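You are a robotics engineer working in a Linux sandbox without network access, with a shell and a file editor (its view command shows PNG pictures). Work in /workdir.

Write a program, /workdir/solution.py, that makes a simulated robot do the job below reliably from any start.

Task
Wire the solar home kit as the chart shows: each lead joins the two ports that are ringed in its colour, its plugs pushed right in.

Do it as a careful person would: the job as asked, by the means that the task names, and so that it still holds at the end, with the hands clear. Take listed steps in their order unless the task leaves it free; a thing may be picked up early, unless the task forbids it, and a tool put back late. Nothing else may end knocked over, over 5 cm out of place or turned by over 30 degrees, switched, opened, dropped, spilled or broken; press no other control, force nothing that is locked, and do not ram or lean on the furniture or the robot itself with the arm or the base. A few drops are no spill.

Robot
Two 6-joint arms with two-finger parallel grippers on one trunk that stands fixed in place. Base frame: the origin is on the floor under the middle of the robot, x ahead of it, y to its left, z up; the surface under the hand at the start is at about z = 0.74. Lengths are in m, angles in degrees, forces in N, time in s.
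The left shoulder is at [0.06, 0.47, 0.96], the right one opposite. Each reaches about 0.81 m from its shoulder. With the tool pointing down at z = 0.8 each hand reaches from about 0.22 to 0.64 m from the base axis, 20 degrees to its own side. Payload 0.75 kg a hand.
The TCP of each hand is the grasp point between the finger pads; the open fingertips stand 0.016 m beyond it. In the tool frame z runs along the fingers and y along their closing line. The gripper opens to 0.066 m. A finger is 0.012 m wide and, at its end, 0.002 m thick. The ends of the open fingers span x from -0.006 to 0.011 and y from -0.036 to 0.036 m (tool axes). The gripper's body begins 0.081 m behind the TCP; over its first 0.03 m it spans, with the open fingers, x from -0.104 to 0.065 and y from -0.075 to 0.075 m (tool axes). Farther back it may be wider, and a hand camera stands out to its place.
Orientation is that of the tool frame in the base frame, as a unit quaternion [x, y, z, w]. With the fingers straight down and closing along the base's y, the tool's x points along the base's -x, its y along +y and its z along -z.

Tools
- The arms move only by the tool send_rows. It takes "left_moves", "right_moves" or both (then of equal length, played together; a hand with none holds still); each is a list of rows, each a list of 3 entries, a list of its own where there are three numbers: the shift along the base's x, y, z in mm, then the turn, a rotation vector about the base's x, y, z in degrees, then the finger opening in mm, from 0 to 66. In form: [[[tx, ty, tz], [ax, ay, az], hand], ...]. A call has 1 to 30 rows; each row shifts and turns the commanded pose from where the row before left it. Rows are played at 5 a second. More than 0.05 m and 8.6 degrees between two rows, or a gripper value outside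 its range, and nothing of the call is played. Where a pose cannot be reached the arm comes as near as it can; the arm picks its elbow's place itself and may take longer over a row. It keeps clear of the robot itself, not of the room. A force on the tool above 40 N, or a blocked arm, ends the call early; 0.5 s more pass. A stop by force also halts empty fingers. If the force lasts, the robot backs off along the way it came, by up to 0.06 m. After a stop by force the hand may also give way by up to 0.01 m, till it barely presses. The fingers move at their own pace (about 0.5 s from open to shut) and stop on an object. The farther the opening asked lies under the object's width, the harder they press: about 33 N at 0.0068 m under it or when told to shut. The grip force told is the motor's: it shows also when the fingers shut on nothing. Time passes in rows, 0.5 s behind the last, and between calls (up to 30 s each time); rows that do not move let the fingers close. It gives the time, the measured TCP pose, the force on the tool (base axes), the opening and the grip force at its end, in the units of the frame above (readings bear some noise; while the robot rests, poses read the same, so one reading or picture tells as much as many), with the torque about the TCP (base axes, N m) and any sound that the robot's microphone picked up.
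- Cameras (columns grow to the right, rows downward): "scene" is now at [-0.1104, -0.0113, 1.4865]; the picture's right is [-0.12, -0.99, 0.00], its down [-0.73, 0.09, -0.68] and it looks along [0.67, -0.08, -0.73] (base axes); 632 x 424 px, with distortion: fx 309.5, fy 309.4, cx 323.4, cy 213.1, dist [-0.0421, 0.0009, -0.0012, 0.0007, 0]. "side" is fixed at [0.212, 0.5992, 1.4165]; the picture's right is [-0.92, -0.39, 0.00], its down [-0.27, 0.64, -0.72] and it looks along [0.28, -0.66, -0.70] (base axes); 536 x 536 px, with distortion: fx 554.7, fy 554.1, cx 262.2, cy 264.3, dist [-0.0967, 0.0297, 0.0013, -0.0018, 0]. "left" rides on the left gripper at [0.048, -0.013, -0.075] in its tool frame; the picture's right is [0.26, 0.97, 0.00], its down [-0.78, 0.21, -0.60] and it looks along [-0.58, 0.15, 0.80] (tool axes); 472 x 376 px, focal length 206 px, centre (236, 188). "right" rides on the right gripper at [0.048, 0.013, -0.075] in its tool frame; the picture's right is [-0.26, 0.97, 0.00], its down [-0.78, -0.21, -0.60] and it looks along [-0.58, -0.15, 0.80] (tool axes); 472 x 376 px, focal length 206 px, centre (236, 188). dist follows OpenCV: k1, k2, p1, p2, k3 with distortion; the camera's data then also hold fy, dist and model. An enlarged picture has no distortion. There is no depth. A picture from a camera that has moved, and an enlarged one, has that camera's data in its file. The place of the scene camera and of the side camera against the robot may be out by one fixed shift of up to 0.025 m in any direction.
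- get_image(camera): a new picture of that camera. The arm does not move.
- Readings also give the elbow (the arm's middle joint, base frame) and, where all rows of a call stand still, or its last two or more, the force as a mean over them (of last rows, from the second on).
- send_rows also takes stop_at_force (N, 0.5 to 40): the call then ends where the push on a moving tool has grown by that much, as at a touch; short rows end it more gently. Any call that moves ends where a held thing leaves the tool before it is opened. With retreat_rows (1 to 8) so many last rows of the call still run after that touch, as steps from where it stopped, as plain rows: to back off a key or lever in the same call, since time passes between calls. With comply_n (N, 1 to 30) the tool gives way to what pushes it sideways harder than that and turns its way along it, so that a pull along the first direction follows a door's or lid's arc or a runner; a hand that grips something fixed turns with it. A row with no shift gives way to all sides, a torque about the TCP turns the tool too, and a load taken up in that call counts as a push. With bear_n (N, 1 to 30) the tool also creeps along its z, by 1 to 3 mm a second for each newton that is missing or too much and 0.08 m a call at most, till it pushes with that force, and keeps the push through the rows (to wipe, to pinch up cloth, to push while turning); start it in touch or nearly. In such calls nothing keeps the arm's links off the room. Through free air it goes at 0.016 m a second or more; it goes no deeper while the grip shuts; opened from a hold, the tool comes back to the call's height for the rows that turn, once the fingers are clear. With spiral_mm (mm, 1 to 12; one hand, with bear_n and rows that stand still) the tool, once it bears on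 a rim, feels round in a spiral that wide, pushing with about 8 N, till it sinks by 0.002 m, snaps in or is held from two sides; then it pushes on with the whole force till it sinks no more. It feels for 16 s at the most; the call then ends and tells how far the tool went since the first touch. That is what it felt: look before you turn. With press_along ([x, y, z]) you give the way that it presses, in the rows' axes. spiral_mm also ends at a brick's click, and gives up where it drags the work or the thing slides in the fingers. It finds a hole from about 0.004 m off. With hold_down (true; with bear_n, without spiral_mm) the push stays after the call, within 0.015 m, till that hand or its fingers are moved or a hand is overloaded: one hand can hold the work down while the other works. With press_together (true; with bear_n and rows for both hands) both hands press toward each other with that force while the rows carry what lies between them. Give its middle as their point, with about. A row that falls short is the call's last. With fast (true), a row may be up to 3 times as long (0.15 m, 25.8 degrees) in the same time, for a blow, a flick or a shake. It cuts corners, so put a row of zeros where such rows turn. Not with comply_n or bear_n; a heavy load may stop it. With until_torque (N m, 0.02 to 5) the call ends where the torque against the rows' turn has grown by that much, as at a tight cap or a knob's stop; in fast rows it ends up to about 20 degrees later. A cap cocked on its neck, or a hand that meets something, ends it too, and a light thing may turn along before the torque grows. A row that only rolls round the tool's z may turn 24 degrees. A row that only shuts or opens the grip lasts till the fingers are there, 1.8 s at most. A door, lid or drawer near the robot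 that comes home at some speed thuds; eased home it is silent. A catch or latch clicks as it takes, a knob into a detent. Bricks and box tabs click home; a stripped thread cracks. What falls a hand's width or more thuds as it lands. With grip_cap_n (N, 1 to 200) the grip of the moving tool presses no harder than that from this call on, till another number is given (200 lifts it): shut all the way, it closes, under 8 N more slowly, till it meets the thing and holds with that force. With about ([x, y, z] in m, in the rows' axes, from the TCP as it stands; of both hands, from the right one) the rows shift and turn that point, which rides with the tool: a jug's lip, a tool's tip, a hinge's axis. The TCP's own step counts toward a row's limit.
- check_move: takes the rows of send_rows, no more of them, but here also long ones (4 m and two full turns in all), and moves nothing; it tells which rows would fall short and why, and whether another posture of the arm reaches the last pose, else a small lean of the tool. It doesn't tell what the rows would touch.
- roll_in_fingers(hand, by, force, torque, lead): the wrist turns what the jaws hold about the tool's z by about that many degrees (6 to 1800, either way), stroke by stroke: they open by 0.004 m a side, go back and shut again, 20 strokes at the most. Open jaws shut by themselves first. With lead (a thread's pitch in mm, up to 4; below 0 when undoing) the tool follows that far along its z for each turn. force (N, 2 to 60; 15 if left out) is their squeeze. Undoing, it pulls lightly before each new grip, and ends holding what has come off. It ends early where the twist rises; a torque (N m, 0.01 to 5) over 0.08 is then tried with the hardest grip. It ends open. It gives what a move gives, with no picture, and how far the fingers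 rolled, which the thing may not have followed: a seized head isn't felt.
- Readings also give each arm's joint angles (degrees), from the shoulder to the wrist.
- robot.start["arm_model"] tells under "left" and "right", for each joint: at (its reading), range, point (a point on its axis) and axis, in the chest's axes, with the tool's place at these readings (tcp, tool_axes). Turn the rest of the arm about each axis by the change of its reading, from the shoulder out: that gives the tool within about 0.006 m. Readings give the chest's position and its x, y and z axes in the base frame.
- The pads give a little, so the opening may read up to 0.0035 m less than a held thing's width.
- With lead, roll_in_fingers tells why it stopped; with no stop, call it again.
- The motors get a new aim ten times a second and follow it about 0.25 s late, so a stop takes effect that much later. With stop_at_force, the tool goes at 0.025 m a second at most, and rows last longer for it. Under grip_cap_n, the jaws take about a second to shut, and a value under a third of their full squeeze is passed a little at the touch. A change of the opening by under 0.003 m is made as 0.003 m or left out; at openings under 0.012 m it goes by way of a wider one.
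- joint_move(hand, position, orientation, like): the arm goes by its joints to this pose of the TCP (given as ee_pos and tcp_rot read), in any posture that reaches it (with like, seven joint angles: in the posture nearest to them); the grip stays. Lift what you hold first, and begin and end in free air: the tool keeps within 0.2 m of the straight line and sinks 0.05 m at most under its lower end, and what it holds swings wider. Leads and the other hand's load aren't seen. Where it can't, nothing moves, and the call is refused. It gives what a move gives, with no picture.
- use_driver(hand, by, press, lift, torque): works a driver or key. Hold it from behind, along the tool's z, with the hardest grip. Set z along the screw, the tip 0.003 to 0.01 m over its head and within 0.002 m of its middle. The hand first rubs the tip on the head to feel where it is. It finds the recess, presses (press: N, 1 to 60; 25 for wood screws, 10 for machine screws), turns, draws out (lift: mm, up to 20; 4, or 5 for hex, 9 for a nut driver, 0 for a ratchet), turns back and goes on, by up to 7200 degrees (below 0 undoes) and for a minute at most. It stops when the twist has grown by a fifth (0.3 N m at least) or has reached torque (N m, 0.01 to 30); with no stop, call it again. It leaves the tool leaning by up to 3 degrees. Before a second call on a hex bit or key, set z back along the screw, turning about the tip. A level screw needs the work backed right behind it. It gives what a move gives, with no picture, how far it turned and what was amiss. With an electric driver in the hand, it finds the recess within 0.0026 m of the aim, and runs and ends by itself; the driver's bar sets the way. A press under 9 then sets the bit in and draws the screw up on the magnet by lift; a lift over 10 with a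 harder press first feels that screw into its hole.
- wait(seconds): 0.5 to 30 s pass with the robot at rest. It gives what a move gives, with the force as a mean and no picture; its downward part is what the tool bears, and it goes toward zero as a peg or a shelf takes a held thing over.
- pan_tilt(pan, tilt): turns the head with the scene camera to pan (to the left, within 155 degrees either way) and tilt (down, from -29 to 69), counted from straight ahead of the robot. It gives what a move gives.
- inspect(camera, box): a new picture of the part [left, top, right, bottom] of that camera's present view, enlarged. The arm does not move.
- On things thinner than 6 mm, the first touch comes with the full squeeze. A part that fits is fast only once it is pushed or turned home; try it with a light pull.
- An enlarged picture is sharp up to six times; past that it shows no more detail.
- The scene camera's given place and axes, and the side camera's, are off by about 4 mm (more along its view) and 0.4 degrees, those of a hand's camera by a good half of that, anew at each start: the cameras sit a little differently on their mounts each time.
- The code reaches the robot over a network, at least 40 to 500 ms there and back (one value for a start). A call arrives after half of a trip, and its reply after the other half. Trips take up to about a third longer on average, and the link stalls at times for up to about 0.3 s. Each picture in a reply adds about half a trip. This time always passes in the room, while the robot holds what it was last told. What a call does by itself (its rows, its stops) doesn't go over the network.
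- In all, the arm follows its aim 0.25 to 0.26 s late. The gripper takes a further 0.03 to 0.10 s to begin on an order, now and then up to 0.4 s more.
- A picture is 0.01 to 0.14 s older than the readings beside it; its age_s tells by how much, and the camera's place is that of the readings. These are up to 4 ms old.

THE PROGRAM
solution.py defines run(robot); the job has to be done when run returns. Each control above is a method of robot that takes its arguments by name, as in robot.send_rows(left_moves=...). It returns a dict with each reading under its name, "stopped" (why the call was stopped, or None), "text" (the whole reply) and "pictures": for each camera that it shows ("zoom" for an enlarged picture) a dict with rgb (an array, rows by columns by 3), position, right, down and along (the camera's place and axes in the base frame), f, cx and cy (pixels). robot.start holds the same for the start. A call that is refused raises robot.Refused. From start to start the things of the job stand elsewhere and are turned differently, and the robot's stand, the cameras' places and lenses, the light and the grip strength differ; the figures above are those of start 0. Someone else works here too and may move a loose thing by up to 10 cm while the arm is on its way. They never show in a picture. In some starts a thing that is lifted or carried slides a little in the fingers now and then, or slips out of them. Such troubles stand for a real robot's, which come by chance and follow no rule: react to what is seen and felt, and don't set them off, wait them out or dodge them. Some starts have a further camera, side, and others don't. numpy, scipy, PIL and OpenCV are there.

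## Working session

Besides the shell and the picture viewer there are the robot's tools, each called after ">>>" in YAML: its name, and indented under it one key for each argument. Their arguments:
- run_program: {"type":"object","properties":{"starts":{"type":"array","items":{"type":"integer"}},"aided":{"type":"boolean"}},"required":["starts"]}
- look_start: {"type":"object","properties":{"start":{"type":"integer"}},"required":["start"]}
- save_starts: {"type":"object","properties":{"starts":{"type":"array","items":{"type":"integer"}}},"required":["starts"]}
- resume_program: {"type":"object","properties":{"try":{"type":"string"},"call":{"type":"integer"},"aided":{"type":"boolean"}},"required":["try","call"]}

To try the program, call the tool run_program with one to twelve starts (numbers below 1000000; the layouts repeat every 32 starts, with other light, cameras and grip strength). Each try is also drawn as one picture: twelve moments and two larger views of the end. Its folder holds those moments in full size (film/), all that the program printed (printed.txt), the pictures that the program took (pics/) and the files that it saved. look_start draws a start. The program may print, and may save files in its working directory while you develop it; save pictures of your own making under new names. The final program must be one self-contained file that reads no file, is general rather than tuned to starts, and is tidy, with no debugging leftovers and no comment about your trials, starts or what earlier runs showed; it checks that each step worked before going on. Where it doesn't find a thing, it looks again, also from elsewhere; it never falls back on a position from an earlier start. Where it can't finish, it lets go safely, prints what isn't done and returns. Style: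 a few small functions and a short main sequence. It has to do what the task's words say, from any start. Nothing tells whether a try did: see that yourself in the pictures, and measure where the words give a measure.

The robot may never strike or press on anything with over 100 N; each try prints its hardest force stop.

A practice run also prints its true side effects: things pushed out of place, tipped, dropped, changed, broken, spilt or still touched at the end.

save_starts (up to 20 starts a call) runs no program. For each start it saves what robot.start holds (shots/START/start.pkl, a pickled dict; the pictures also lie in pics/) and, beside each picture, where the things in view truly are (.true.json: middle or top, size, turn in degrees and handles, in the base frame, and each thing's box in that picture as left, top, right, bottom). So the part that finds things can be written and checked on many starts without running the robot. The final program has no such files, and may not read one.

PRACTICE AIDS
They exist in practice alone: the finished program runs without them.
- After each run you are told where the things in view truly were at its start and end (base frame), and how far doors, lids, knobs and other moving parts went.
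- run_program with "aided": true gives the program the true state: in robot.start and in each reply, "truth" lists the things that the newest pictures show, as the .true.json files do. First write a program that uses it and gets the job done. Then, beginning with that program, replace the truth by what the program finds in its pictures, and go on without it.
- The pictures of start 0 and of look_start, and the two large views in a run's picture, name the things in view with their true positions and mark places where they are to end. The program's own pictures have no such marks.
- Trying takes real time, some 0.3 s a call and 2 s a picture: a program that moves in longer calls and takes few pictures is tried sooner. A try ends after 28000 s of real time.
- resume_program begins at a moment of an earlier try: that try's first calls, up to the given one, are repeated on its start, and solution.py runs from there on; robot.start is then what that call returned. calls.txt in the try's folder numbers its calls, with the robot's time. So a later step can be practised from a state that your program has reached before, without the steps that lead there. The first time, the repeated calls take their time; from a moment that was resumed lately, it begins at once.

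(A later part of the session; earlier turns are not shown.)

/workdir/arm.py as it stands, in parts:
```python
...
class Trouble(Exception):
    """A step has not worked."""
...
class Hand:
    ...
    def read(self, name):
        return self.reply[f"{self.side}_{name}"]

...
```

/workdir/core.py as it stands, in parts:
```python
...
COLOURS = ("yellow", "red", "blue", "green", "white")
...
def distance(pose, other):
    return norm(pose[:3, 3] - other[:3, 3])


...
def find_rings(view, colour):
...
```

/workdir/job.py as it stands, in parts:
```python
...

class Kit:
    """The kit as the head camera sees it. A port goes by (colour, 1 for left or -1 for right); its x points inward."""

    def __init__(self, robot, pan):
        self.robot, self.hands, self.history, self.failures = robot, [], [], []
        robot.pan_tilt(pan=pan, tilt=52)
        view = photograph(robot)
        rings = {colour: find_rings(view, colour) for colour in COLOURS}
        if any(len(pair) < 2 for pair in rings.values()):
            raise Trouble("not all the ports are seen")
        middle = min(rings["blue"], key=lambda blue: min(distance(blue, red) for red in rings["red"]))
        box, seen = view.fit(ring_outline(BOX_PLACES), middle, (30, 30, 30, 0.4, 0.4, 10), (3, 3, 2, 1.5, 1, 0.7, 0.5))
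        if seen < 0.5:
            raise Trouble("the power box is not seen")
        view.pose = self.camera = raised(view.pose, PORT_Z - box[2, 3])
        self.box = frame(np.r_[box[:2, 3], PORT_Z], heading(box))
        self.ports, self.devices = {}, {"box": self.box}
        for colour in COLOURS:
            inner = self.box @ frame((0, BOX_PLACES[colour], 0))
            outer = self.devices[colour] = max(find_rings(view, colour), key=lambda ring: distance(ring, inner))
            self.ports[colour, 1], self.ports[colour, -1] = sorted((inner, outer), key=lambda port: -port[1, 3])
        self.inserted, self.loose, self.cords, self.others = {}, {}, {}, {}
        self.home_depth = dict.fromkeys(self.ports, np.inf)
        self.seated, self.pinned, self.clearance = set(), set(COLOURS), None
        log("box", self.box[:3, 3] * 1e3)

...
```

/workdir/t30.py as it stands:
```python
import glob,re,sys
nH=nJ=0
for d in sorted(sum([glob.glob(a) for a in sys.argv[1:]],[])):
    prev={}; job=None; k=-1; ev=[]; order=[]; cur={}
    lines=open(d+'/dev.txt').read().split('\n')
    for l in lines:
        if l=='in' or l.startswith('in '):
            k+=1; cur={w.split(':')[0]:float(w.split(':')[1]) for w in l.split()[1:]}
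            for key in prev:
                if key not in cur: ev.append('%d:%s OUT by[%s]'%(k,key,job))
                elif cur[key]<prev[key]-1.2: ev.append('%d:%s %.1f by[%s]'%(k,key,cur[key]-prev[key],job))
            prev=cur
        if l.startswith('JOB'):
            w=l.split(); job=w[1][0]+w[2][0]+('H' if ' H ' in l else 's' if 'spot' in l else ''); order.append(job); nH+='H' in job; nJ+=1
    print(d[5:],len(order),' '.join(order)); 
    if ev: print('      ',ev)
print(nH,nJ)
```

View /workdir/runs/039_start144/film.png

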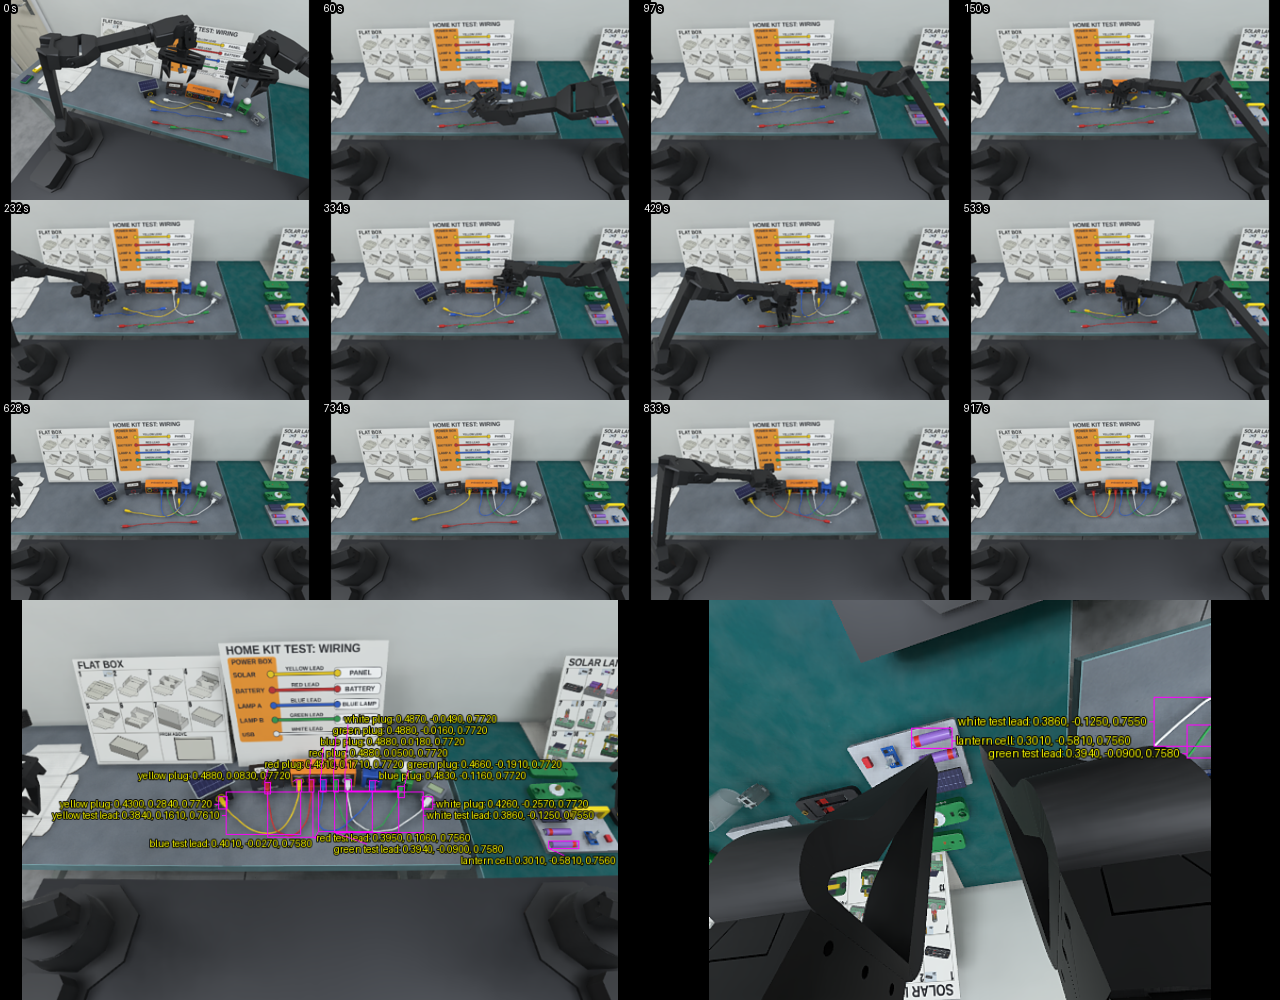

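```bash
cd /workdir; for d in runs/039*; do echo $d jobs $(grep -c ^JOB $d/dev.txt) trouble $(grep -c TROUBLE $d/dev.txt) stops $(grep -c '^STOP' $d/dev.txt) "|" $(grep '^in ' $d/dev.txt | tail -1); done; grep -h "^STOP\|TROUBLE\|^NB" runs/039*/dev.txt | cut -c1-150
```

```text
runs/039_start133 jobs 15 trouble 0 stops 0 | in y1:0.1 y-1:0.4 r1:0.2 r-1:0.5 b1:0.6 b-1:0.4 g1:0.6 g-1:0.6 w1:-0.5 w-1:0.3
runs/039_start134 jobs 14 trouble 0 stops 0 | in y1:0.6 y-1:0.8 r1:0.7 r-1:0.7 b1:0.6 b-1:0.7 g1:0.9 g-1:1.0 w1:0.4 w-1:1.1
runs/039_start135 jobs 12 trouble 0 stops 1 | in y1:-0.3 y-1:0.5 r1:0.2 r-1:0.4 b1:0.8 b-1:1.1 g1:0.7 g-1:1.1 w1:0.5 w-1:0.4
runs/039_start136 jobs 15 trouble 0 stops 1 | in y1:0.1 y-1:0.3 r1:0.4 r-1:0.5 b1:-0.2 b-1:0.7 g1:0.6 g-1:1.1 w1:0.4 w-1:-0.8
runs/039_start137 jobs 15 trouble 1 stops 0 | in y1:-0.1 y-1:0.7 r1:1.0 r-1:0.6 b1:0.6 b-1:0.8 g1:1.1 g-1:1.2 w1:-0.0 w-1:0.0
runs/039_start138 jobs 16 trouble 0 stops 0 | in y1:0.6 y-1:0.2 r1:0.6 r-1:0.7 b1:0.7 b-1:0.7 g1:-0.2 g-1:0.6 w1:0.0 w-1:0.4
runs/039_start140 jobs 16 trouble 0 stops 1 | in y1:0.4 y-1:0.5 r1:0.7 r-1:0.3 b1:0.7 b-1:0.9 g1:0.8 g-1:0.8 w1:0.1 w-1:0.5
runs/039_start144 jobs 15 trouble 0 stops 0 | in y1:0.9 y-1:0.8 r1:0.5 r-1:0.5 b1:0.6 b-1:0.8 g1:0.8 g-1:1.0 w1:0.2 w-1:0.1
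runs/039_start146 jobs 15 trouble 1 stops 0 | in y1:0.3 y-1:-0.2 r1:0.2 r-1:0.4 b1:0.7 b-1:0.7 g1:0.6 g-1:0.7 w1:0.9 w-1:-1.3
runs/039_start150 jobs 17 trouble 3 stops 0 | in y1:0.1 y-1:0.5 r1:-0.2 r-1:0.3 b1:0.6 b-1:1.3 g1:0.7 g-1:0.9 w1:0.6 w-1:1.2
runs/039_start157 jobs 15 trouble 0 stops 0 | in y1:0.2 y-1:0.7 r1:0.6 r-1:0.4 b1:0.7 b-1:0.3 g1:0.9 g-1:0.8 w1:0.6 w-1:-0.1
runs/039_start159 jobs 15 trouble 0 stops 0 | in y1:-0.1 y-1:0.7 r1:0.3 r-1:0.4 b1:0.7 b-1:0.4 g1:0.4 g-1:1.0 w1:0.3 w-1:0.2
NB unsnapped [ 1.  -5.8 -4.7 -1.9  1.1 -0.2]
STOP stopped in row 2 (right hand): the arm was blocked; the commanded pose is now the measured one
NB unsnapped [5.6 0.2 0.4 1.5 2.5 0.3]
NB unsnapped [ 1.8  0.9  1.4  4.3 -7.1 -0.8]
NB unsnapped [ 1.4 -1.1 -3.3 -0.6 -0.3 -0. ]
NB unsnapped [ 1.4  1.1 -0.3 -1.3 -5.9 -0. ]
STOP stopped in row 2 (right hand): the arm was blocked (hand on something outside); the commanded pose is now the measured one
NB unsnapped [ 6.2 -0.3 -0.9  0.   4.3  0.1]
TROUBLE carry the blue plug does not lie as it seemed to
NB unsnapped [-0.2 -3.2 -3.7 -1.3  1.3 -0.3]
STOP stopped in row 2 (right hand): the arm was blocked; the commanded pose is now the measured one
NB unsnapped [ 8.2 -0.2 -7.9  0.1 21.6 -0.2]
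NB unsnapped [ 1.2  2.3 -2.8  0.6 -0.6 -0.2]
NB unsnapped [ 0.8 -4.6 -2.  -1.8  0.3  0.5]
NB lag [-0.6  0.6  1.   5.8 -2.1 -6. ] [0.5, -1.8, 2.5]
TROUBLE carry something holds the left hand back
TROUBLE carry something keeps the fingers off the plug
TROUBLE carry something keeps the fingers off the plug
TROUBLE carry the fingers have not closed on the blue plug alone
NB unsnapped [-0.5 -0.4  0.5  0.3 -1.4  0.7]
```

```bash
cd /workdir && python3 - <<'P'
def sub(f,a,b):
    s=open(f).read(); assert s.count(a)==1,(f,a,s.count(a)); open(f,'w').write(s.replace(a,b))
sub('job.py','''        rings = {colour: find_rings(view, colour) for colour in COLOURS}
        if any(len(pair) < 2 for pair in rings.values()):
            raise Trouble("not all the ports are seen")
        middle = min(rings["blue"], key=lambda blue: min(distance(blue, red) for red in rings["red"]))
''','''        middle = min(product(find_ports(view, "blue"), find_ports(view, "red")), key=lambda pair: distance(*pair))[0]
''')
sub('job.py','max(find_rings(view, colour), key','max(find_ports(view, colour), key')
sub('job.py','''class Kit:
''','''def find_ports(view, colour):
    rings = find_rings(view, colour)
    if len(rings) < 2:
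        raise Trouble(f"a {colour} port is not seen")
    return rings


class Kit:
''')
P
./final.sh >/dev/null; python3 lint.py && ./build.sh arm.py job.py
```

```text
unused top ['run']
long plug_outline 27
undefined []
long lines []
```

>>> run_program:
  starts: [163,173,180,181,187,174,179,183,184,185,186,188]

```text
start 163: the program ran to its end; ended at 1121 s after 1030 calls; force stops 0; side effects: none; picture: runs/040_start163/film.png
truly, at the start (base frame, m): yellow test lead middle [0.432, -0.045, 0.743]; yellow plug middle [0.416, 0.125, 0.746], turned 5.0 degrees; yellow plug middle [0.447, -0.215, 0.746], turned -175.0 degrees; red test lead middle [0.376, -0.01, 0.743]; red plug middle [0.364, 0.16, 0.746], turned 4.0 degrees; red plug middle [0.402, -0.178, 0.746], turned -164.0 degrees; blue test lead middle [0.47, -0.143, 0.743]; blue plug middle [0.465, 0.028, 0.746], turned 2.0 degrees; blue plug middle [0.474, -0.313, 0.746], turned -178.0 degrees; green test lead middle [0.387, -0.147, 0.743]; green plug middle [0.414, 0.022, 0.746], turned -9.0 degrees; green plug middle [0.36, -0.315, 0.746], turned 172.0 degrees; white test lead middle [0.508, -0.055, 0.743]; white plug middle [0.498, 0.115, 0.746], turned 3.0 degrees; white plug middle [0.517, -0.225, 0.746], turned -177.0 degrees
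truly, at the end (base frame, m): yellow test lead middle [0.433, 0.062, 0.755]; yellow plug middle [0.48, 0.184, 0.771], turned -55.0 degrees; yellow plug middle [0.537, -0.016, 0.772], turned -92.0 degrees; red test lead middle [0.445, 0.006, 0.757]; red plug middle [0.531, 0.071, 0.772], turned -83.0 degrees; red plug middle [0.538, -0.05, 0.772], turned -89.0 degrees; blue test lead middle [0.447, -0.14, 0.757]; blue plug middle [0.537, -0.082, 0.772], turned -90.0 degrees; blue plug middle [0.533, -0.216, 0.772], turned -95.0 degrees; green test lead middle [0.446, -0.181, 0.759]; green plug middle [0.538, -0.115, 0.772], turned -90.0 degrees; green plug middle [0.516, -0.29, 0.772], turned -112.0 degrees; white test lead middle [0.434, -0.228, 0.756]; white plug middle [0.537, -0.148, 0.772], turned -90.0 degrees; white plug middle [0.475, -0.357, 0.772], turned -128.0 degrees; lantern cell middle [0.352, -0.68, 0.756], turned -90.0 degrees
truly, parts that move: white flat box right front ear turns from 90 (shut) to 0 (open) degrees: -0 at the start, -0 to -0 on the way, -0 at the end
the red plug does not line up with its port

start 173: the program ran to its end; ended at 828 s after 634 calls; force stops 0; side effects: none; picture: runs/040_start173/film.png
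truly, at the start (base frame, m): yellow test lead middle [0.473, 0.167, 0.743]; yellow plug middle [0.462, 0.337, 0.746], turned 0.0 degrees; yellow plug middle [0.453, 0.003, 0.746], turned 157.0 degrees; red test lead middle [0.392, 0.16, 0.743]; red plug middle [0.39, 0.329, 0.746], turned -8.0 degrees; red plug middle [0.393, -0.008, 0.746], turned 170.0 degrees; blue test lead middle [0.467, 0.066, 0.743]; blue plug middle [0.429, 0.231, 0.746], turned 19.0 degrees; blue plug middle [0.474, -0.104, 0.746], turned -178.0 degrees; green test lead middle [0.373, 0.068, 0.744]; green plug middle [0.403, 0.236, 0.746], turned -7.0 degrees; green plug middle [0.352, -0.1, 0.746], turned 178.0 degrees; white test lead middle [0.498, 0.133, 0.743]; white plug middle [0.497, 0.303, 0.746], turned 0.0 degrees; white plug middle [0.497, -0.038, 0.746], turned -180.0 degrees; wiring chart middle [0.742, 0.058, 0.904], turned -89.0 degrees
truly, at the end (base frame, m): yellow test lead middle [0.436, 0.259, 0.762]; yellow plug middle [0.48, 0.384, 0.772], turned 125.0 degrees; yellow plug middle [0.538, 0.184, 0.773], turned 90.0 degrees; red test lead middle [0.445, 0.207, 0.758]; red plug middle [0.531, 0.271, 0.772], turned -82.0 degrees; red plug middle [0.538, 0.151, 0.772], turned -90.0 degrees; blue test lead middle [0.452, 0.076, 0.759]; blue plug middle [0.537, 0.118, 0.772], turned -90.0 degrees; blue plug middle [0.533, -0.015, 0.772], turned -100.0 degrees; green test lead middle [0.443, 0.011, 0.759]; green plug middle [0.538, 0.085, 0.772], turned -91.0 degrees; green plug middle [0.516, -0.091, 0.772], turned -110.0 degrees; white test lead middle [0.44, -0.021, 0.756]; white plug middle [0.537, 0.052, 0.772], turned -90.0 degrees; white plug middle [0.475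, -0.157, 0.772], turned -128.0 degrees; dimmer board middle [0.365, -0.557, 0.777], turned -90.0 degrees
truly, parts that move: white flat box right front ear turns from 90 (shut) to 0 (open) degrees: -0 at the start, -0 to -0 on the way, -0 at the end
something holds the right hand back

start 180: the program ran to its end; ended at 789 s after 667 calls; force stops 0; side effects: none; picture: runs/040_start180/film.png
truly, at the start (base frame, m): yellow test lead middle [0.444, -0.036, 0.743]; yellow plug middle [0.446, 0.135, 0.746], turned -1.0 degrees; yellow plug middle [0.442, -0.206, 0.746], turned 179.0 degrees; red test lead middle [0.342, -0.098, 0.743]; red plug middle [0.339, 0.073, 0.746], turned 1.0 degrees; red plug middle [0.343, -0.268, 0.746], turned -179.0 degrees; blue test lead middle [0.481, -0.135, 0.743]; blue plug middle [0.48, 0.035, 0.746], turned 0.0 degrees; blue plug middle [0.481, -0.306, 0.746], turned -180.0 degrees; green test lead middle [0.399, -0.078, 0.743]; green plug middle [0.403, 0.092, 0.746], turned -2.0 degrees; green plug middle [0.394, -0.249, 0.746], turned 178.0 degrees; white test lead middle [0.503, -0.047, 0.743]; white plug middle [0.508, 0.123, 0.746], turned -2.0 degrees; white plug middle [0.497, -0.218, 0.746], turned 178.0 degrees; wiring chart middle [0.726, -0.06, 0.904], turned -93.0 degrees
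truly, at the end (base frame, m): yellow test lead middle [0.434, 0.062, 0.755]; yellow plug middle [0.48, 0.184, 0.772], turned -55.0 degrees; yellow plug middle [0.537, -0.016, 0.772], turned -92.0 degrees; red test lead middle [0.444, 0.005, 0.758]; red plug middle [0.531, 0.071, 0.772], turned -83.0 degrees; red plug middle [0.537, -0.05, 0.772], turned -89.0 degrees; blue test lead middle [0.447, -0.14, 0.757]; blue plug middle [0.538, -0.083, 0.772], turned -89.0 degrees; blue plug middle [0.532, -0.216, 0.772], turned -96.0 degrees; green test lead middle [0.443, -0.19, 0.759]; green plug middle [0.537, -0.115, 0.772], turned -90.0 degrees; green plug middle [0.516, -0.29, 0.772], turned -110.0 degrees; white test lead middle [0.436, -0.226, 0.756]; white plug middle [0.537, -0.148, 0.772], turned -90.0 degrees; white plug middle [0.476, -0.357, 0.772], turned -128.0 degrees; lantern cell middle [0.352, -0.68, 0.756], turned -90.0 degrees
truly, parts that move: white flat box right front ear turns from 90 (shut) to 0 (open) degrees: -0 at the start, -0 to -0 on the way, -0 at the end

start 181: the program ran to its end; ended at 1010 s after 726 calls; force stops 1, the hardest at 40 N; side effects: none; picture: runs/040_start181/film.png
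truly, at the start (base frame, m): yellow test lead middle [0.429, -0.054, 0.743]; yellow plug middle [0.429, 0.117, 0.746], turned 0.0 degrees; yellow plug middle [0.428, -0.225, 0.746], turned 180.0 degrees; red test lead middle [0.376, -0.111, 0.743]; red plug middle [0.373, 0.06, 0.746], turned 1.0 degrees; red plug middle [0.377, -0.282, 0.746], turned -179.0 degrees; blue test lead middle [0.477, -0.128, 0.743]; blue plug middle [0.469, 0.043, 0.746], turned 2.0 degrees; blue plug middle [0.484, -0.299, 0.746], turned -178.0 degrees; green test lead middle [0.406, -0.149, 0.743]; green plug middle [0.405, 0.021, 0.746], turned 0.0 degrees; green plug middle [0.406, -0.32, 0.746], turned -180.0 degrees; white test lead middle [0.49, -0.038, 0.743]; white plug middle [0.479, 0.132, 0.746], turned 3.0 degrees; white plug middle [0.5, -0.208, 0.746], turned -177.0 degrees
truly, at the end (base frame, m): yellow test lead middle [0.433, 0.068, 0.756]; yellow plug middle [0.48, 0.184, 0.772], turned -55.0 degrees; yellow plug middle [0.537, -0.017, 0.772], turned -89.0 degrees; red test lead middle [0.444, 0.005, 0.756]; red plug middle [0.531, 0.07, 0.771], turned -82.0 degrees; red plug middle [0.537, -0.05, 0.772], turned -89.0 degrees; blue test lead middle [0.447, -0.139, 0.757]; blue plug middle [0.538, -0.082, 0.772], turned -90.0 degrees; blue plug middle [0.532, -0.216, 0.772], turned -96.0 degrees; green test lead middle [0.443, -0.19, 0.758]; green plug middle [0.538, -0.116, 0.771], turned -90.0 degrees; green plug middle [0.516, -0.291, 0.772], turned -110.0 degrees; white test lead middle [0.435, -0.228, 0.756]; white plug middle [0.538, -0.149, 0.772], turned -90.0 degrees; white plug middle [0.475, -0.357, 0.772], turned -128.0 degrees; lantern cell middle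 [0.351, -0.681, 0.756], turned -90.0 degrees
truly, parts that move: white flat box right front ear turns from 90 (shut) to 0 (open) degrees: -0 at the start, -0 to -0 on the way, -0 at the end
something holds the right hand back

start 187: the program ran to its end; ended at 916 s after 690 calls; force stops 0; side effects: none; picture: runs/040_start187/film.png
truly, at the start (base frame, m): yellow test lead middle [0.445, -0.041, 0.743]; yellow plug middle [0.462, 0.129, 0.746], turned -6.0 degrees; yellow plug middle [0.427, -0.211, 0.746], turned 174.0 degrees; red test lead middle [0.37, 0.022, 0.743]; red plug middle [0.389, 0.192, 0.746], turned -6.0 degrees; red plug middle [0.351, -0.148, 0.746], turned 174.0 degrees; blue test lead middle [0.469, -0.108, 0.743]; blue plug middle [0.469, 0.063, 0.746], turned -1.0 degrees; blue plug middle [0.466, -0.278, 0.746], turned 179.0 degrees; green test lead middle [0.377, -0.161, 0.743]; green plug middle [0.405, 0.007, 0.746], turned -10.0 degrees; green plug middle [0.348, -0.329, 0.746], turned 170.0 degrees; white test lead middle [0.512, -0.047, 0.743]; white plug middle [0.519, 0.123, 0.746], turned -3.0 degrees; white plug middle [0.504, -0.218, 0.746], turned 177.0 degrees; wiring chart middle [0.743, -0.05, 0.904], turned -92.0 degrees
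truly, at the end (base frame, m): yellow test lead middle [0.433, 0.062, 0.758]; yellow plug middle [0.48, 0.184, 0.772], turned -55.0 degrees; yellow plug middle [0.538, -0.017, 0.772], turned -90.0 degrees; red test lead middle [0.445, 0.005, 0.758]; red plug middle [0.53, 0.071, 0.773], turned -82.0 degrees; red plug middle [0.538, -0.05, 0.772], turned -89.0 degrees; blue test lead middle [0.447, -0.14, 0.757]; blue plug middle [0.538, -0.083, 0.772], turned -90.0 degrees; blue plug middle [0.533, -0.216, 0.772], turned -96.0 degrees; green test lead middle [0.443, -0.19, 0.757]; green plug middle [0.538, -0.116, 0.772], turned -90.0 degrees; green plug middle [0.515, -0.291, 0.771], turned -110.0 degrees; white test lead middle [0.449, -0.221, 0.758]; white plug middle [0.537, -0.149, 0.773], turned -90.0 degrees; white plug middle [0.475, -0.357, 0.772], turned -128.0 degrees; lantern cell middle [0.351, -0.681, 0.756], turned -90.0 degrees
truly, parts that move: white flat box right front ear turns from 90 (shut) to 0 (open) degrees: -0 at the start, -0 to -0 on the way, -0 at the end

start 174: the program ran to its end; ended at 913 s after 729 calls; force stops 0; side effects: none; picture: runs/040_start174/film.png
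truly, at the start (base frame, m): yellow test lead middle [0.325, -0.038, 0.743]; yellow plug middle [0.308, 0.132, 0.746], turned 6.0 degrees; yellow plug middle [0.341, -0.208, 0.746], turned -174.0 degrees; red test lead middle [0.253, -0.026, 0.744]; red plug middle [0.24, 0.144, 0.746], turned 4.0 degrees; red plug middle [0.267, -0.196, 0.746], turned -170.0 degrees; blue test lead middle [0.369, -0.121, 0.743]; blue plug middle [0.367, 0.049, 0.746], turned 0.0 degrees; blue plug middle [0.369, -0.292, 0.746], turned -180.0 degrees; green test lead middle [0.284, -0.202, 0.743]; green plug middle [0.236, -0.039, 0.746], turned 6.0 degrees; green plug middle [0.337, -0.365, 0.746], turned -164.0 degrees; white test lead middle [0.383, -0.049, 0.743]; white plug middle [0.381, 0.122, 0.746], turned 0.0 degrees; white plug middle [0.383, -0.219, 0.746], turned -180.0 degrees; wiring chart middle [0.62, -0.202, 0.904], turned -90.0 degrees
truly, at the end (base frame, m): yellow test lead middle [0.334, 0.068, 0.757]; yellow plug middle [0.38, 0.184, 0.772], turned -55.0 degrees; yellow plug middle [0.438, -0.016, 0.772], turned -90.0 degrees; red test lead middle [0.346, 0.006, 0.757]; red plug middle [0.431, 0.071, 0.772], turned 72.0 degrees; red plug middle [0.438, -0.049, 0.772], turned 90.0 degrees; blue test lead middle [0.357, -0.12, 0.757]; blue plug middle [0.438, -0.082, 0.772], turned -92.0 degrees; blue plug middle [0.433, -0.215, 0.772], turned -97.0 degrees; green test lead middle [0.351, -0.177, 0.756]; green plug middle [0.438, -0.115, 0.772], turned -91.0 degrees; green plug middle [0.416, -0.29, 0.772], turned -111.0 degrees; white test lead middle [0.335, -0.227, 0.756]; white plug middle [0.438, -0.149, 0.772], turned -90.0 degrees; white plug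 middle [0.376, -0.357, 0.772], turned -128.0 degrees; lantern cell middle [0.252, -0.68, 0.756], turned -90.0 degrees
truly, parts that move: white flat box right front ear turns from 90 (shut) to 0 (open) degrees: -0 at the start, -0 to -0 on the way, -0 at the end
something holds the left hand back

start 179: the program ran to its end; ended at 746 s after 681 calls; force stops 0; side effects: none; picture: runs/040_start179/film.png
truly, at the start (base frame, m): yellow test lead middle [0.321, -0.008, 0.743]; yellow plug middle [0.308, 0.162, 0.746], turned 7.0 degrees; yellow plug middle [0.334, -0.179, 0.746], turned -168.0 degrees; red test lead middle [0.258, 0.015, 0.743]; red plug middle [0.274, 0.185, 0.746], turned -6.0 degrees; red plug middle [0.241, -0.155, 0.746], turned 174.0 degrees; blue test lead middle [0.357, -0.144, 0.744]; blue plug middle [0.361, 0.025, 0.746], turned 2.0 degrees; blue plug middle [0.343, -0.314, 0.746], turned 177.0 degrees; green test lead middle [0.349, -0.146, 0.743]; green plug middle [0.297, 0.016, 0.746], turned 20.0 degrees; green plug middle [0.382, -0.314, 0.746], turned -172.0 degrees; white test lead middle [0.389, -0.049, 0.743]; white plug middle [0.386, 0.121, 0.746], turned 1.0 degrees; white plug middle [0.392, -0.22, 0.746], turned -179.0 degrees; wiring chart middle [0.633, -0.09, 0.904], turned -87.0 degrees
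truly, at the end (base frame, m): yellow test lead middle [0.333, 0.062, 0.756]; yellow plug middle [0.38, 0.184, 0.772], turned -55.0 degrees; yellow plug middle [0.437, -0.016, 0.772], turned -92.0 degrees; red test lead middle [0.345, 0.006, 0.757]; red plug middle [0.431, 0.071, 0.772], turned -82.0 degrees; red plug middle [0.438, -0.05, 0.772], turned -90.0 degrees; blue test lead middle [0.348, -0.138, 0.758]; blue plug middle [0.438, -0.082, 0.772], turned -90.0 degrees; blue plug middle [0.433, -0.216, 0.772], turned -96.0 degrees; green test lead middle [0.343, -0.189, 0.759]; green plug middle [0.438, -0.116, 0.771], turned -90.0 degrees; green plug middle [0.415, -0.291, 0.772], turned -110.0 degrees; white test lead middle [0.334, -0.228, 0.756]; white plug middle [0.437, -0.149, 0.772], turned -90.0 degrees; white plug middle [0.375, -0.357, 0.772], turned -128.0 degrees; lantern cell middle [0.251, -0.681, 0.756], turned -90.0 degrees
truly, parts that move: white flat box right front ear turns from 90 (shut) to 0 (open) degrees: -0 at the start, -0 to -0 on the way, -0 at the end
something keeps the fingers off the plug
something holds the right hand back

start 183: the program ran to its end; ended at 682 s after 622 calls; force stops 0; side effects: none; picture: runs/040_start183/film.png
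truly, at the start (base frame, m): yellow test lead middle [0.324, -0.013, 0.743]; yellow plug middle [0.324, 0.158, 0.746], turned 0.0 degrees; yellow plug middle [0.323, -0.184, 0.746], turned 180.0 degrees; red test lead middle [0.255, -0.05, 0.743]; red plug middle [0.237, 0.12, 0.746], turned 6.0 degrees; red plug middle [0.272, -0.22, 0.746], turned -174.0 degrees; blue test lead middle [0.366, -0.128, 0.743]; blue plug middle [0.369, 0.042, 0.746], turned -1.0 degrees; blue plug middle [0.362, -0.299, 0.746], turned 179.0 degrees; green test lead middle [0.295, -0.179, 0.743]; green plug middle [0.291, -0.009, 0.746], turned 1.0 degrees; green plug middle [0.297, -0.35, 0.746], turned -179.0 degrees; white test lead middle [0.404, -0.075, 0.743]; white plug middle [0.403, 0.096, 0.746], turned 0.0 degrees; white plug middle [0.403, -0.245, 0.746], turned 180.0 degrees; wiring chart middle [0.645, -0.09, 0.904], turned -91.0 degrees
truly, at the end (base frame, m): yellow test lead middle [0.334, 0.061, 0.756]; yellow plug middle [0.38, 0.184, 0.772], turned -55.0 degrees; yellow plug middle [0.438, -0.016, 0.772], turned -90.0 degrees; red test lead middle [0.345, 0.005, 0.757]; red plug middle [0.431, 0.071, 0.772], turned -82.0 degrees; red plug middle [0.438, -0.05, 0.772], turned -90.0 degrees; blue test lead middle [0.364, -0.134, 0.757]; blue plug middle [0.438, -0.082, 0.772], turned -90.0 degrees; blue plug middle [0.432, -0.216, 0.772], turned -96.0 degrees; green test lead middle [0.343, -0.19, 0.759]; green plug middle [0.438, -0.115, 0.771], turned -90.0 degrees; green plug middle [0.415, -0.291, 0.772], turned -110.0 degrees; white test lead middle [0.337, -0.231, 0.756]; white plug middle [0.438, -0.149, 0.772], turned -90.0 degrees; white plug middle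 [0.375, -0.357, 0.772], turned -128.0 degrees; lantern cell middle [0.251, -0.681, 0.756], turned -90.0 degrees
truly, parts that move: white flat box right front ear turns from 90 (shut) to 0 (open) degrees: -0 at the start, -0 to -0 on the way, -0 at the end

start 184: the program ran to its end; ended at 1669 s after 1497 calls; force stops 2, the hardest at 40 N; side effects: none; picture: runs/040_start184/film.png
truly, at the start (base frame, m): yellow test lead middle [0.334, -0.041, 0.743]; yellow plug middle [0.315, 0.129, 0.746], turned 3.0 degrees; yellow plug middle [0.369, -0.208, 0.746], turned -165.0 degrees; red test lead middle [0.41, 0.025, 0.744]; red plug middle [0.353, 0.183, 0.746], turned 12.0 degrees; red plug middle [0.423, -0.134, 0.746], turned 157.0 degrees; blue test lead middle [0.379, -0.139, 0.743]; blue plug middle [0.365, 0.031, 0.746], turned 6.0 degrees; blue plug middle [0.385, -0.309, 0.746], turned -179.0 degrees; green test lead middle [0.323, -0.122, 0.743]; green plug middle [0.301, 0.047, 0.746], turned 7.0 degrees; green plug middle [0.344, -0.291, 0.746], turned -175.0 degrees; white test lead middle [0.402, -0.044, 0.743]; white plug middle [0.406, 0.121, 0.746], turned 10.0 degrees; white plug middle [0.401, -0.211, 0.746], turned -166.0 degrees; wiring chart middle [0.633, -0.047, 0.904], turned -90.0 degrees
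truly, at the end (base frame, m): yellow test lead middle [0.353, 0.055, 0.772]; yellow plug middle [0.38, 0.184, 0.772], turned -54.0 degrees; yellow plug middle [0.438, -0.017, 0.772], turned 37.0 degrees; red test lead middle [0.371, 0.024, 0.772]; red plug middle [0.438, -0.049, 0.772], turned -155.0 degrees; red plug middle [0.43, 0.07, 0.772], turned -87.0 degrees; blue test lead middle [0.378, -0.104, 0.765]; blue plug middle [0.438, -0.082, 0.772], turned 89.0 degrees; blue plug middle [0.433, -0.216, 0.772], turned -96.0 degrees; green test lead middle [0.31, 0.19, 0.758]; green plug middle [0.265, 0.352, 0.746], turned -164.0 degrees; green plug middle [0.347, 0.034, 0.756], turned -145.0 degrees; white test lead middle [0.342, -0.22, 0.754]; white plug middle [0.437, -0.149, 0.772], turned -90.0 degrees; white plug middle [0.375, -0.357, 0.772], turned -128.0 degrees; lantern cell middle [0.251, -0.681, 0.756], turned -90.0 degrees
truly, parts that move: white flat box right front ear turns from 90 (shut) to 0 (open) degrees: -0 at the start, -0 to -0 on the way, -0 at the end
something holds the left hand back
something keeps the fingers off the plug
something keeps the fingers off the plug
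the blue plug is not seen in the fingers
the blue plug does not go in
the fingers have not closed on the red plug alone
the fingers have not closed on the green plug alone
stopped in row 9 (left hand): the force on the tool passed its limit at 40 N (the readings are from after the stop); the commanded pose is now the measured one
the red plug does not lie as it seemed to
the green plug does not lie as it seemed to
stopped in row 1 (left hand): the force on the tool passed its limit at 40 N (the readings are from after the stop); the commanded pose is now the measured one
the green plug does not lie as it seemed to
Not done: the left green port has no plug right in.
Not done: the right green port has no plug right in.

start 185: the program ran to its end; ended at 924 s after 777 calls; force stops 0; side effects: none; picture: runs/040_start185/film.png
truly, at the start (base frame, m): yellow test lead middle [0.379, 0.013, 0.743]; yellow plug middle [0.377, 0.183, 0.746], turned 1.0 degrees; yellow plug middle [0.381, -0.158, 0.746], turned -179.0 degrees; red test lead middle [0.445, 0.113, 0.743]; red plug middle [0.404, 0.276, 0.746], turned 10.0 degrees; red plug middle [0.471, -0.05, 0.746], turned 169.0 degrees; blue test lead middle [0.414, -0.091, 0.743]; blue plug middle [0.423, 0.079, 0.746], turned -3.0 degrees; blue plug middle [0.403, -0.262, 0.746], turned 177.0 degrees; green test lead middle [0.326, -0.069, 0.743]; green plug middle [0.346, 0.101, 0.746], turned -7.0 degrees; green plug middle [0.305, -0.238, 0.746], turned 173.0 degrees; white test lead middle [0.468, -0.017, 0.744]; white plug middle [0.456, 0.148, 0.746], turned 21.0 degrees; white plug middle [0.455, -0.186, 0.746], turned -179.0 degrees; wiring chart middle [0.678, -0.022, 0.904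], turned -87.0 degrees
truly, at the end (base frame, m): yellow test lead middle [0.391, 0.102, 0.756]; yellow plug middle [0.43, 0.234, 0.772], turned -55.0 degrees; yellow plug middle [0.488, 0.033, 0.772], turned -89.0 degrees; red test lead middle [0.397, 0.067, 0.757]; red plug middle [0.481, 0.121, 0.772], turned -82.0 degrees; red plug middle [0.488, 0.001, 0.772], turned -90.0 degrees; blue test lead middle [0.396, -0.092, 0.757]; blue plug middle [0.487, -0.033, 0.772], turned -89.0 degrees; blue plug middle [0.483, -0.166, 0.772], turned -95.0 degrees; green test lead middle [0.394, -0.14, 0.759]; green plug middle [0.488, -0.065, 0.773], turned -90.0 degrees; green plug middle [0.466, -0.241, 0.772], turned -110.0 degrees; white test lead middle [0.391, -0.171, 0.758]; white plug middle [0.488, -0.099, 0.772], turned -90.0 degrees; white plug middle [0.426, -0.307, 0.772], turned -128.0 degrees; lantern cell middle [0.302, -0.63, 0.756], turned -90.0 degrees
truly, parts that move: white flat box right front ear turns from 90 (shut) to 0 (open) degrees: -0 at the start, -0 to -0 on the way, -0 at the end
the fingers have not closed on the red cord alone

start 186: the program ran to its end; ended at 880 s after 741 calls; force stops 0; side effects: none; picture: runs/040_start186/film.png
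truly, at the start (base frame, m): yellow test lead middle [0.398, 0.061, 0.743]; yellow plug middle [0.399, 0.231, 0.746], turned 0.0 degrees; yellow plug middle [0.398, -0.11, 0.746], turned 179.0 degrees; red test lead middle [0.324, 0.084, 0.743]; red plug middle [0.289, 0.251, 0.746], turned 8.0 degrees; red plug middle [0.383, -0.075, 0.749], turned -151.0 degrees; blue test lead middle [0.462, -0.034, 0.743]; blue plug middle [0.471, 0.135, 0.746], turned 1.0 degrees; blue plug middle [0.445, -0.203, 0.746], turned 172.0 degrees; green test lead middle [0.337, -0.087, 0.743]; green plug middle [0.3, 0.08, 0.746], turned 12.0 degrees; green plug middle [0.373, -0.254, 0.746], turned -168.0 degrees; white test lead middle [0.452, 0.033, 0.744]; white plug middle [0.447, 0.203, 0.746], turned 1.0 degrees; white plug middle [0.446, -0.137, 0.748], turned 175.0 degrees; wiring chart middle [0.672, 0.026, 0.904], turned -84.0 degrees
truly, at the end (base frame, m): yellow test lead middle [0.384, 0.161, 0.756]; yellow plug middle [0.43, 0.284, 0.772], turned -55.0 degrees; yellow plug middle [0.488, 0.084, 0.772], turned -90.0 degrees; red test lead middle [0.395, 0.107, 0.757]; red plug middle [0.481, 0.17, 0.772], turned -82.0 degrees; red plug middle [0.488, 0.051, 0.772], turned -90.0 degrees; blue test lead middle [0.434, -0.003, 0.756]; blue plug middle [0.488, 0.017, 0.772], turned -90.0 degrees; blue plug middle [0.483, -0.116, 0.772], turned -96.0 degrees; green test lead middle [0.394, -0.09, 0.758]; green plug middle [0.488, -0.016, 0.772], turned -90.0 degrees; green plug middle [0.466, -0.191, 0.772], turned -110.0 degrees; white test lead middle [0.384, -0.129, 0.756]; white plug middle [0.488, -0.049, 0.772], turned -90.0 degrees; white plug middle [0.425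, -0.257, 0.772], turned -128.0 degrees; lantern cell middle [0.301, -0.581, 0.756], turned -90.0 degrees
truly, parts that move: white flat box right front ear turns from 90 (shut) to 0 (open) degrees: -0 at the start, -0 to -0 on the way, -0 at the end
something keeps the fingers off the plug

start 188: the program ran to its end; ended at 893 s after 709 calls; force stops 0; side effects: none; picture: runs/040_start188/film.png
truly, at the start (base frame, m): yellow test lead middle [0.39, 0.128, 0.743]; yellow plug middle [0.395, 0.299, 0.746], turned -2.0 degrees; yellow plug middle [0.383, -0.043, 0.746], turned 178.0 degrees; red test lead middle [0.315, 0.071, 0.743]; red plug middle [0.3, 0.241, 0.746], turned 5.0 degrees; red plug middle [0.328, -0.1, 0.746], turned -175.0 degrees; blue test lead middle [0.411, -0.028, 0.743]; blue plug middle [0.414, 0.143, 0.746], turned -1.0 degrees; blue plug middle [0.393, -0.197, 0.746], turned 168.0 degrees; green test lead middle [0.433, -0.124, 0.744]; green plug middle [0.468, 0.043, 0.746], turned -10.0 degrees; green plug middle [0.393, -0.29, 0.746], turned 166.0 degrees; white test lead middle [0.455, 0.028, 0.743]; white plug middle [0.452, 0.198, 0.746], turned 1.0 degrees; white plug middle [0.457, -0.143, 0.746], turned 179.0 degrees; wiring chart middle [0.667, -0.025, 0.904], turned -95.0 degrees
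truly, at the end (base frame, m): yellow test lead middle [0.384, 0.161, 0.756]; yellow plug middle [0.43, 0.284, 0.771], turned -55.0 degrees; yellow plug middle [0.488, 0.084, 0.772], turned -90.0 degrees; red test lead middle [0.395, 0.106, 0.757]; red plug middle [0.481, 0.171, 0.772], turned -82.0 degrees; red plug middle [0.488, 0.051, 0.772], turned -91.0 degrees; blue test lead middle [0.397, -0.044, 0.758]; blue plug middle [0.488, 0.018, 0.772], turned -90.0 degrees; blue plug middle [0.483, -0.116, 0.773], turned -96.0 degrees; green test lead middle [0.394, -0.089, 0.758]; green plug middle [0.488, -0.015, 0.772], turned -90.0 degrees; green plug middle [0.465, -0.191, 0.773], turned -109.0 degrees; white test lead middle [0.389, -0.123, 0.759]; white plug middle [0.487, -0.049, 0.772], turned -90.0 degrees; white plug middle [0.425, -0.257, 0.772], turned -128.0 degrees; lantern cell middle [0.301, -0.581, 0.756], turned -90.0 degrees
truly, parts that move: white flat box right front ear turns from 90 (shut) to 0 (open) degrees: -0 at the start, -0 to -0 on the way, -0 at the end
something keeps the fingers off the plug
```

```bash
cd /workdir; python3 t30.py 'runs/040_start184'; grep "^JOB\|^TROUBLE\|^STOP\|^NB\|^pinned\|^in " runs/040_start184/dev.txt | cut -c1-110 | sed 's/:[-0-9.]*//g' | awk '/^in /{i++; printf "\n[%d] ", i-1} {printf "%s; ", $0}' | sed 's/TROUBLE carry/T/g; s/unsnapped[^;]*/uns/g; s/stopped in row[^;]*/stop/g'
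```

```text
040_start184 37 wr wr bl br br br br gl gr gr br rr rr yr yl yl yl br rl gl rl gl gl yr rl gl rl gl gl br gl yr br br gl rr gl
       ['13:r-1 OUT by[rr]', '13:g1 OUT by[rr]', '13:g-1 OUT by[rr]', '16:r1 OUT by[yl]', '18:r1 -1.2 by[br]', '18:b1 OUT by[br]', '23:y-1 OUT by[gl]', '27:r1 OUT by[rl]', '31:b1 -2.4 by[gl]', '31:b-1 -2.6 by[gl]']
0 37
NB lag [ 0.2  2.9 -5.9 -0.2  2.8 -1.1] [-2.1, 12.2, 0.6]; TROUBLE calibrate something holds the left hand back; pinned; JOB white right 20 0 port -284 0 c4.6; pinned red green blue yellow; 
[0] in w-1; JOB white right 20 0 port -66 0 c7.2; pinned red green blue yellow; 
[1] in w1 w-1; JOB blue left 0 0 pull c2.4; pinned red green yellow; 
[2] in w1 w-1; JOB blue right 20 0 port -135 0 c1.9; pinned red green yellow; 
[3] in b-1 w1 w-1; JOB blue right 20 0 port 0 0 c18.8; T something keeps the fingers off the plug; pinned red green yellow; 
[4] in b-1 w1 w-1; JOB blue right 30 0 port 0 0 c16.0; T something keeps the fingers off the plug; pinned red green yellow; 
[5] in b-1 w1 w-1; JOB blue right 40 0 port 0 0 c19.1; T the blue plug is not seen in the fingers; pinned red green yellow; 
[6] in b-1 w1 w-1; JOB green left 10 0 pull c13.5; pinned red yellow; 
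[7] in b-1 w1 w-1; JOB green right 10 8 port -213 0 c15.7; pinned red yellow; 
[8] in b-1 g-1 w1 w-1; JOB green right 20 0 port -32 0 c4.7; pinned red yellow; 
[9] in b-1 g1 g-1 w1 w-1; JOB blue right 20 0 port 0 0 c5.2; pinned red yellow; 
[10] in b1 b-1 g1 g-1 w1 w-1; JOB red right 20 0 port 33 0 c24.6; pinned yellow; 
[11] in r-1 b1 b-1 g1 g-1 w1 w-1; JOB red right 30 0 port 154 16 c10.6; pinned green yellow; 
[12] in r1 b1 b-1 w1 w-1; JOB yellow right 10 0 pull c10.3; pinned green yellow; 
[13] in r1 b1 b-1 w1 w-1; JOB yellow left -15 24 pull c8.0; pinned green; 
[14] in r1 b1 b-1 w1 w-1; JOB yellow left 20 0 port 66 -8 c2.1; pinned red green; 
[15] in y-1 b1 b-1 w1 w-1; JOB yellow left 20 8 port 274 0 c2.1; pinned green; 
[16] in y1 y-1 r1 b1 b-1 w1 w-1; JOB blue right 20 0 port 0 0 c7.7; NB uns; NB uns; NB uns; NB uns; T the blue plug does not go in; pinned green; 
[17] in y1 y-1 r1 b-1 w1 w-1; JOB red left 20 0 port 154 0 c1.9; pinned green; 
[18] in y1 y-1 r1 b-1 w1 w-1; JOB green left 20 -24 pull c11.3; pinned green; 
[19] in y1 y-1 r1 b-1 w1 w-1; JOB red left 20 16 port 33 -16 c23.3; T the fingers have not closed on the red plug alone; pinned green; 
[20] in y1 y-1 r1 b-1 w1 w-1; JOB green left 20 0 pull c36.4; T the fingers have not closed on the green plug alone; pinned green; 
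[21] in y1 y-1 r1 b-1 w1 w-1; JOB green left 30 0 pull c38.7; STOP stop; NB lag [0. 0. 0. 0. 0. 0.] [-0.4, 0.9, -0.6]; T stop; pinned green; 
[22] in y1 r1 b-1 w1 w-1; JOB yellow right 20 0 port 66 0 c1.3; pinned green; 
[23] in y1 y-1 r1 b-1 w1 w-1; JOB red left 20 0 port 33 -16 c9.0; T the red plug does not lie as it seemed to; pinned green; 
[24] in y1 y-1 r1 b-1 w1 w-1; JOB green left 20 0 pull c0.4; pinned green; 
[25] in y1 y-1 r1 b-1 w1 w-1; JOB red left 20 8 port 33 -16 c11.3; pinned green; 
[26] in y1 y-1 r-1 b-1 w1 w-1; JOB green left 0 0 pull c2.8; pinned green; 
[27] in y1 y-1 r1 r-1 b-1 w1 w-1; JOB green left 20 0 pull c37.0; T the green plug does not lie as it seemed to; pinned green; 
[28] in y1 y-1 r1 r-1 b-1 w1 w-1; JOB blue right 30 0 port 0 0 c12.8; pinned green; 
[29] in y1 y-1 r1 r-1 b1 b-1 w1 w-1; JOB green left 20 0 pull c1.1; STOP stop; NB lag [0. 0. 0. 0. 0. 0.] [-4.2, -0.8, 8.8]; TROUBLE let_go stop; pinned green; 
[30] in y1 y-1 r1 r-1 b1 b-1 w1 w-1; JOB yellow right 20 0 port 66 0 c4.8; pinned green; 
[31] in y1 y-1 r1 r-1 b1 b-1 w1 w-1; JOB blue right 20 0 port -135 0 c1.2; pinned green; 
[32] in y1 y-1 r1 r-1 b1 b-1 w1 w-1; JOB blue right 30 0 port 0 0 c4.1; pinned green; 
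[33] in y1 y-1 r1 r-1 b1 b-1 w1 w-1; JOB green left 20 0 pull c0.7; pinned green; 
[34] in y1 y-1 r1 r-1 b1 b-1 w1 w-1; JOB red right 20 0 port 33 0 c1.8; pinned green; 
[35] in y1 y-1 r1 r-1 b1 b-1 w1 w-1; JOB green left 30 8 pull c37.2; T the green plug does not lie as it seemed to; pinned green; 
[36] in y1 y-1 r1 r-1 b1 b-1 w1 w-1; 
```

```bash
cd /workdir && cat sc.py; python3 sc.py 040_start184 "[0,1,2,3,4,5,6,7,8,9,10,11]" 0.33 3
```

```text
import sys,glob,cv2
from mont import mont
run=sys.argv[1]; fs=sorted(glob.glob('runs/%s/n/*scene.jpg'%run)); idx=eval(sys.argv[2]) if len(sys.argv)>2 else range(len(fs))
sc=float(sys.argv[3]) if len(sys.argv)>3 else .5; cols=int(sys.argv[4]) if len(sys.argv)>4 else 3
import pickle,numpy as np
from core import *
d=pickle.load(open(fs[0][:-3]+'pkl','rb')); d['rgb']=cv2.imdecode(d['rgb'],1); v=View(d,d['pose'])
b=min(find_rings(v,'blue'),key=lambda p:-p[1,3]); x,y=v.project(b[:3,3]).astype(int); ims=[]
for i in idx:
    im=cv2.imread(fs[i])[max(0,y-70):y+390,max(0,x-560):x+560].copy(); cv2.putText(im,'%d %s'%(i,fs[i].split('/')[-1][:3]),(5,30),0,1,(255,0,255),2); ims.append(im)
mont(ims,cols,'v/a.png',sc)
```

```bash
cd /workdir && python3 sc.py 040_start184 "[0,2,3,4,6,7,8,9,10,11,12,13]" 0.45 3
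```

```text
(no output)
```

View /workdir/v/a.png

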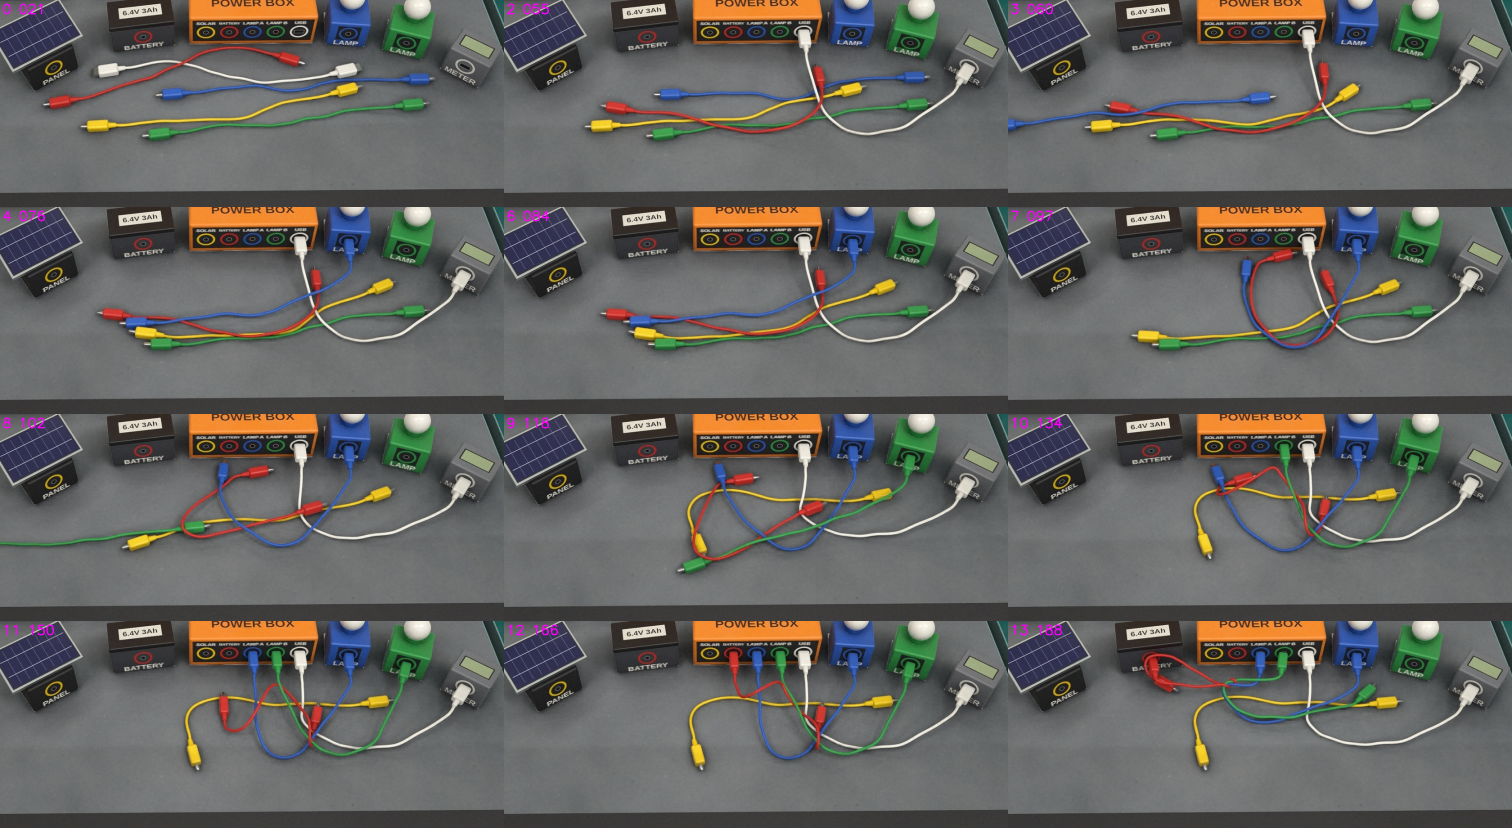

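```bash
cd /workdir && python3 sc.py 040_start184 "[15,17,19,20,23,26,28,30,31,34,35,37]" 0.45 3
```

```text
(no output)
```

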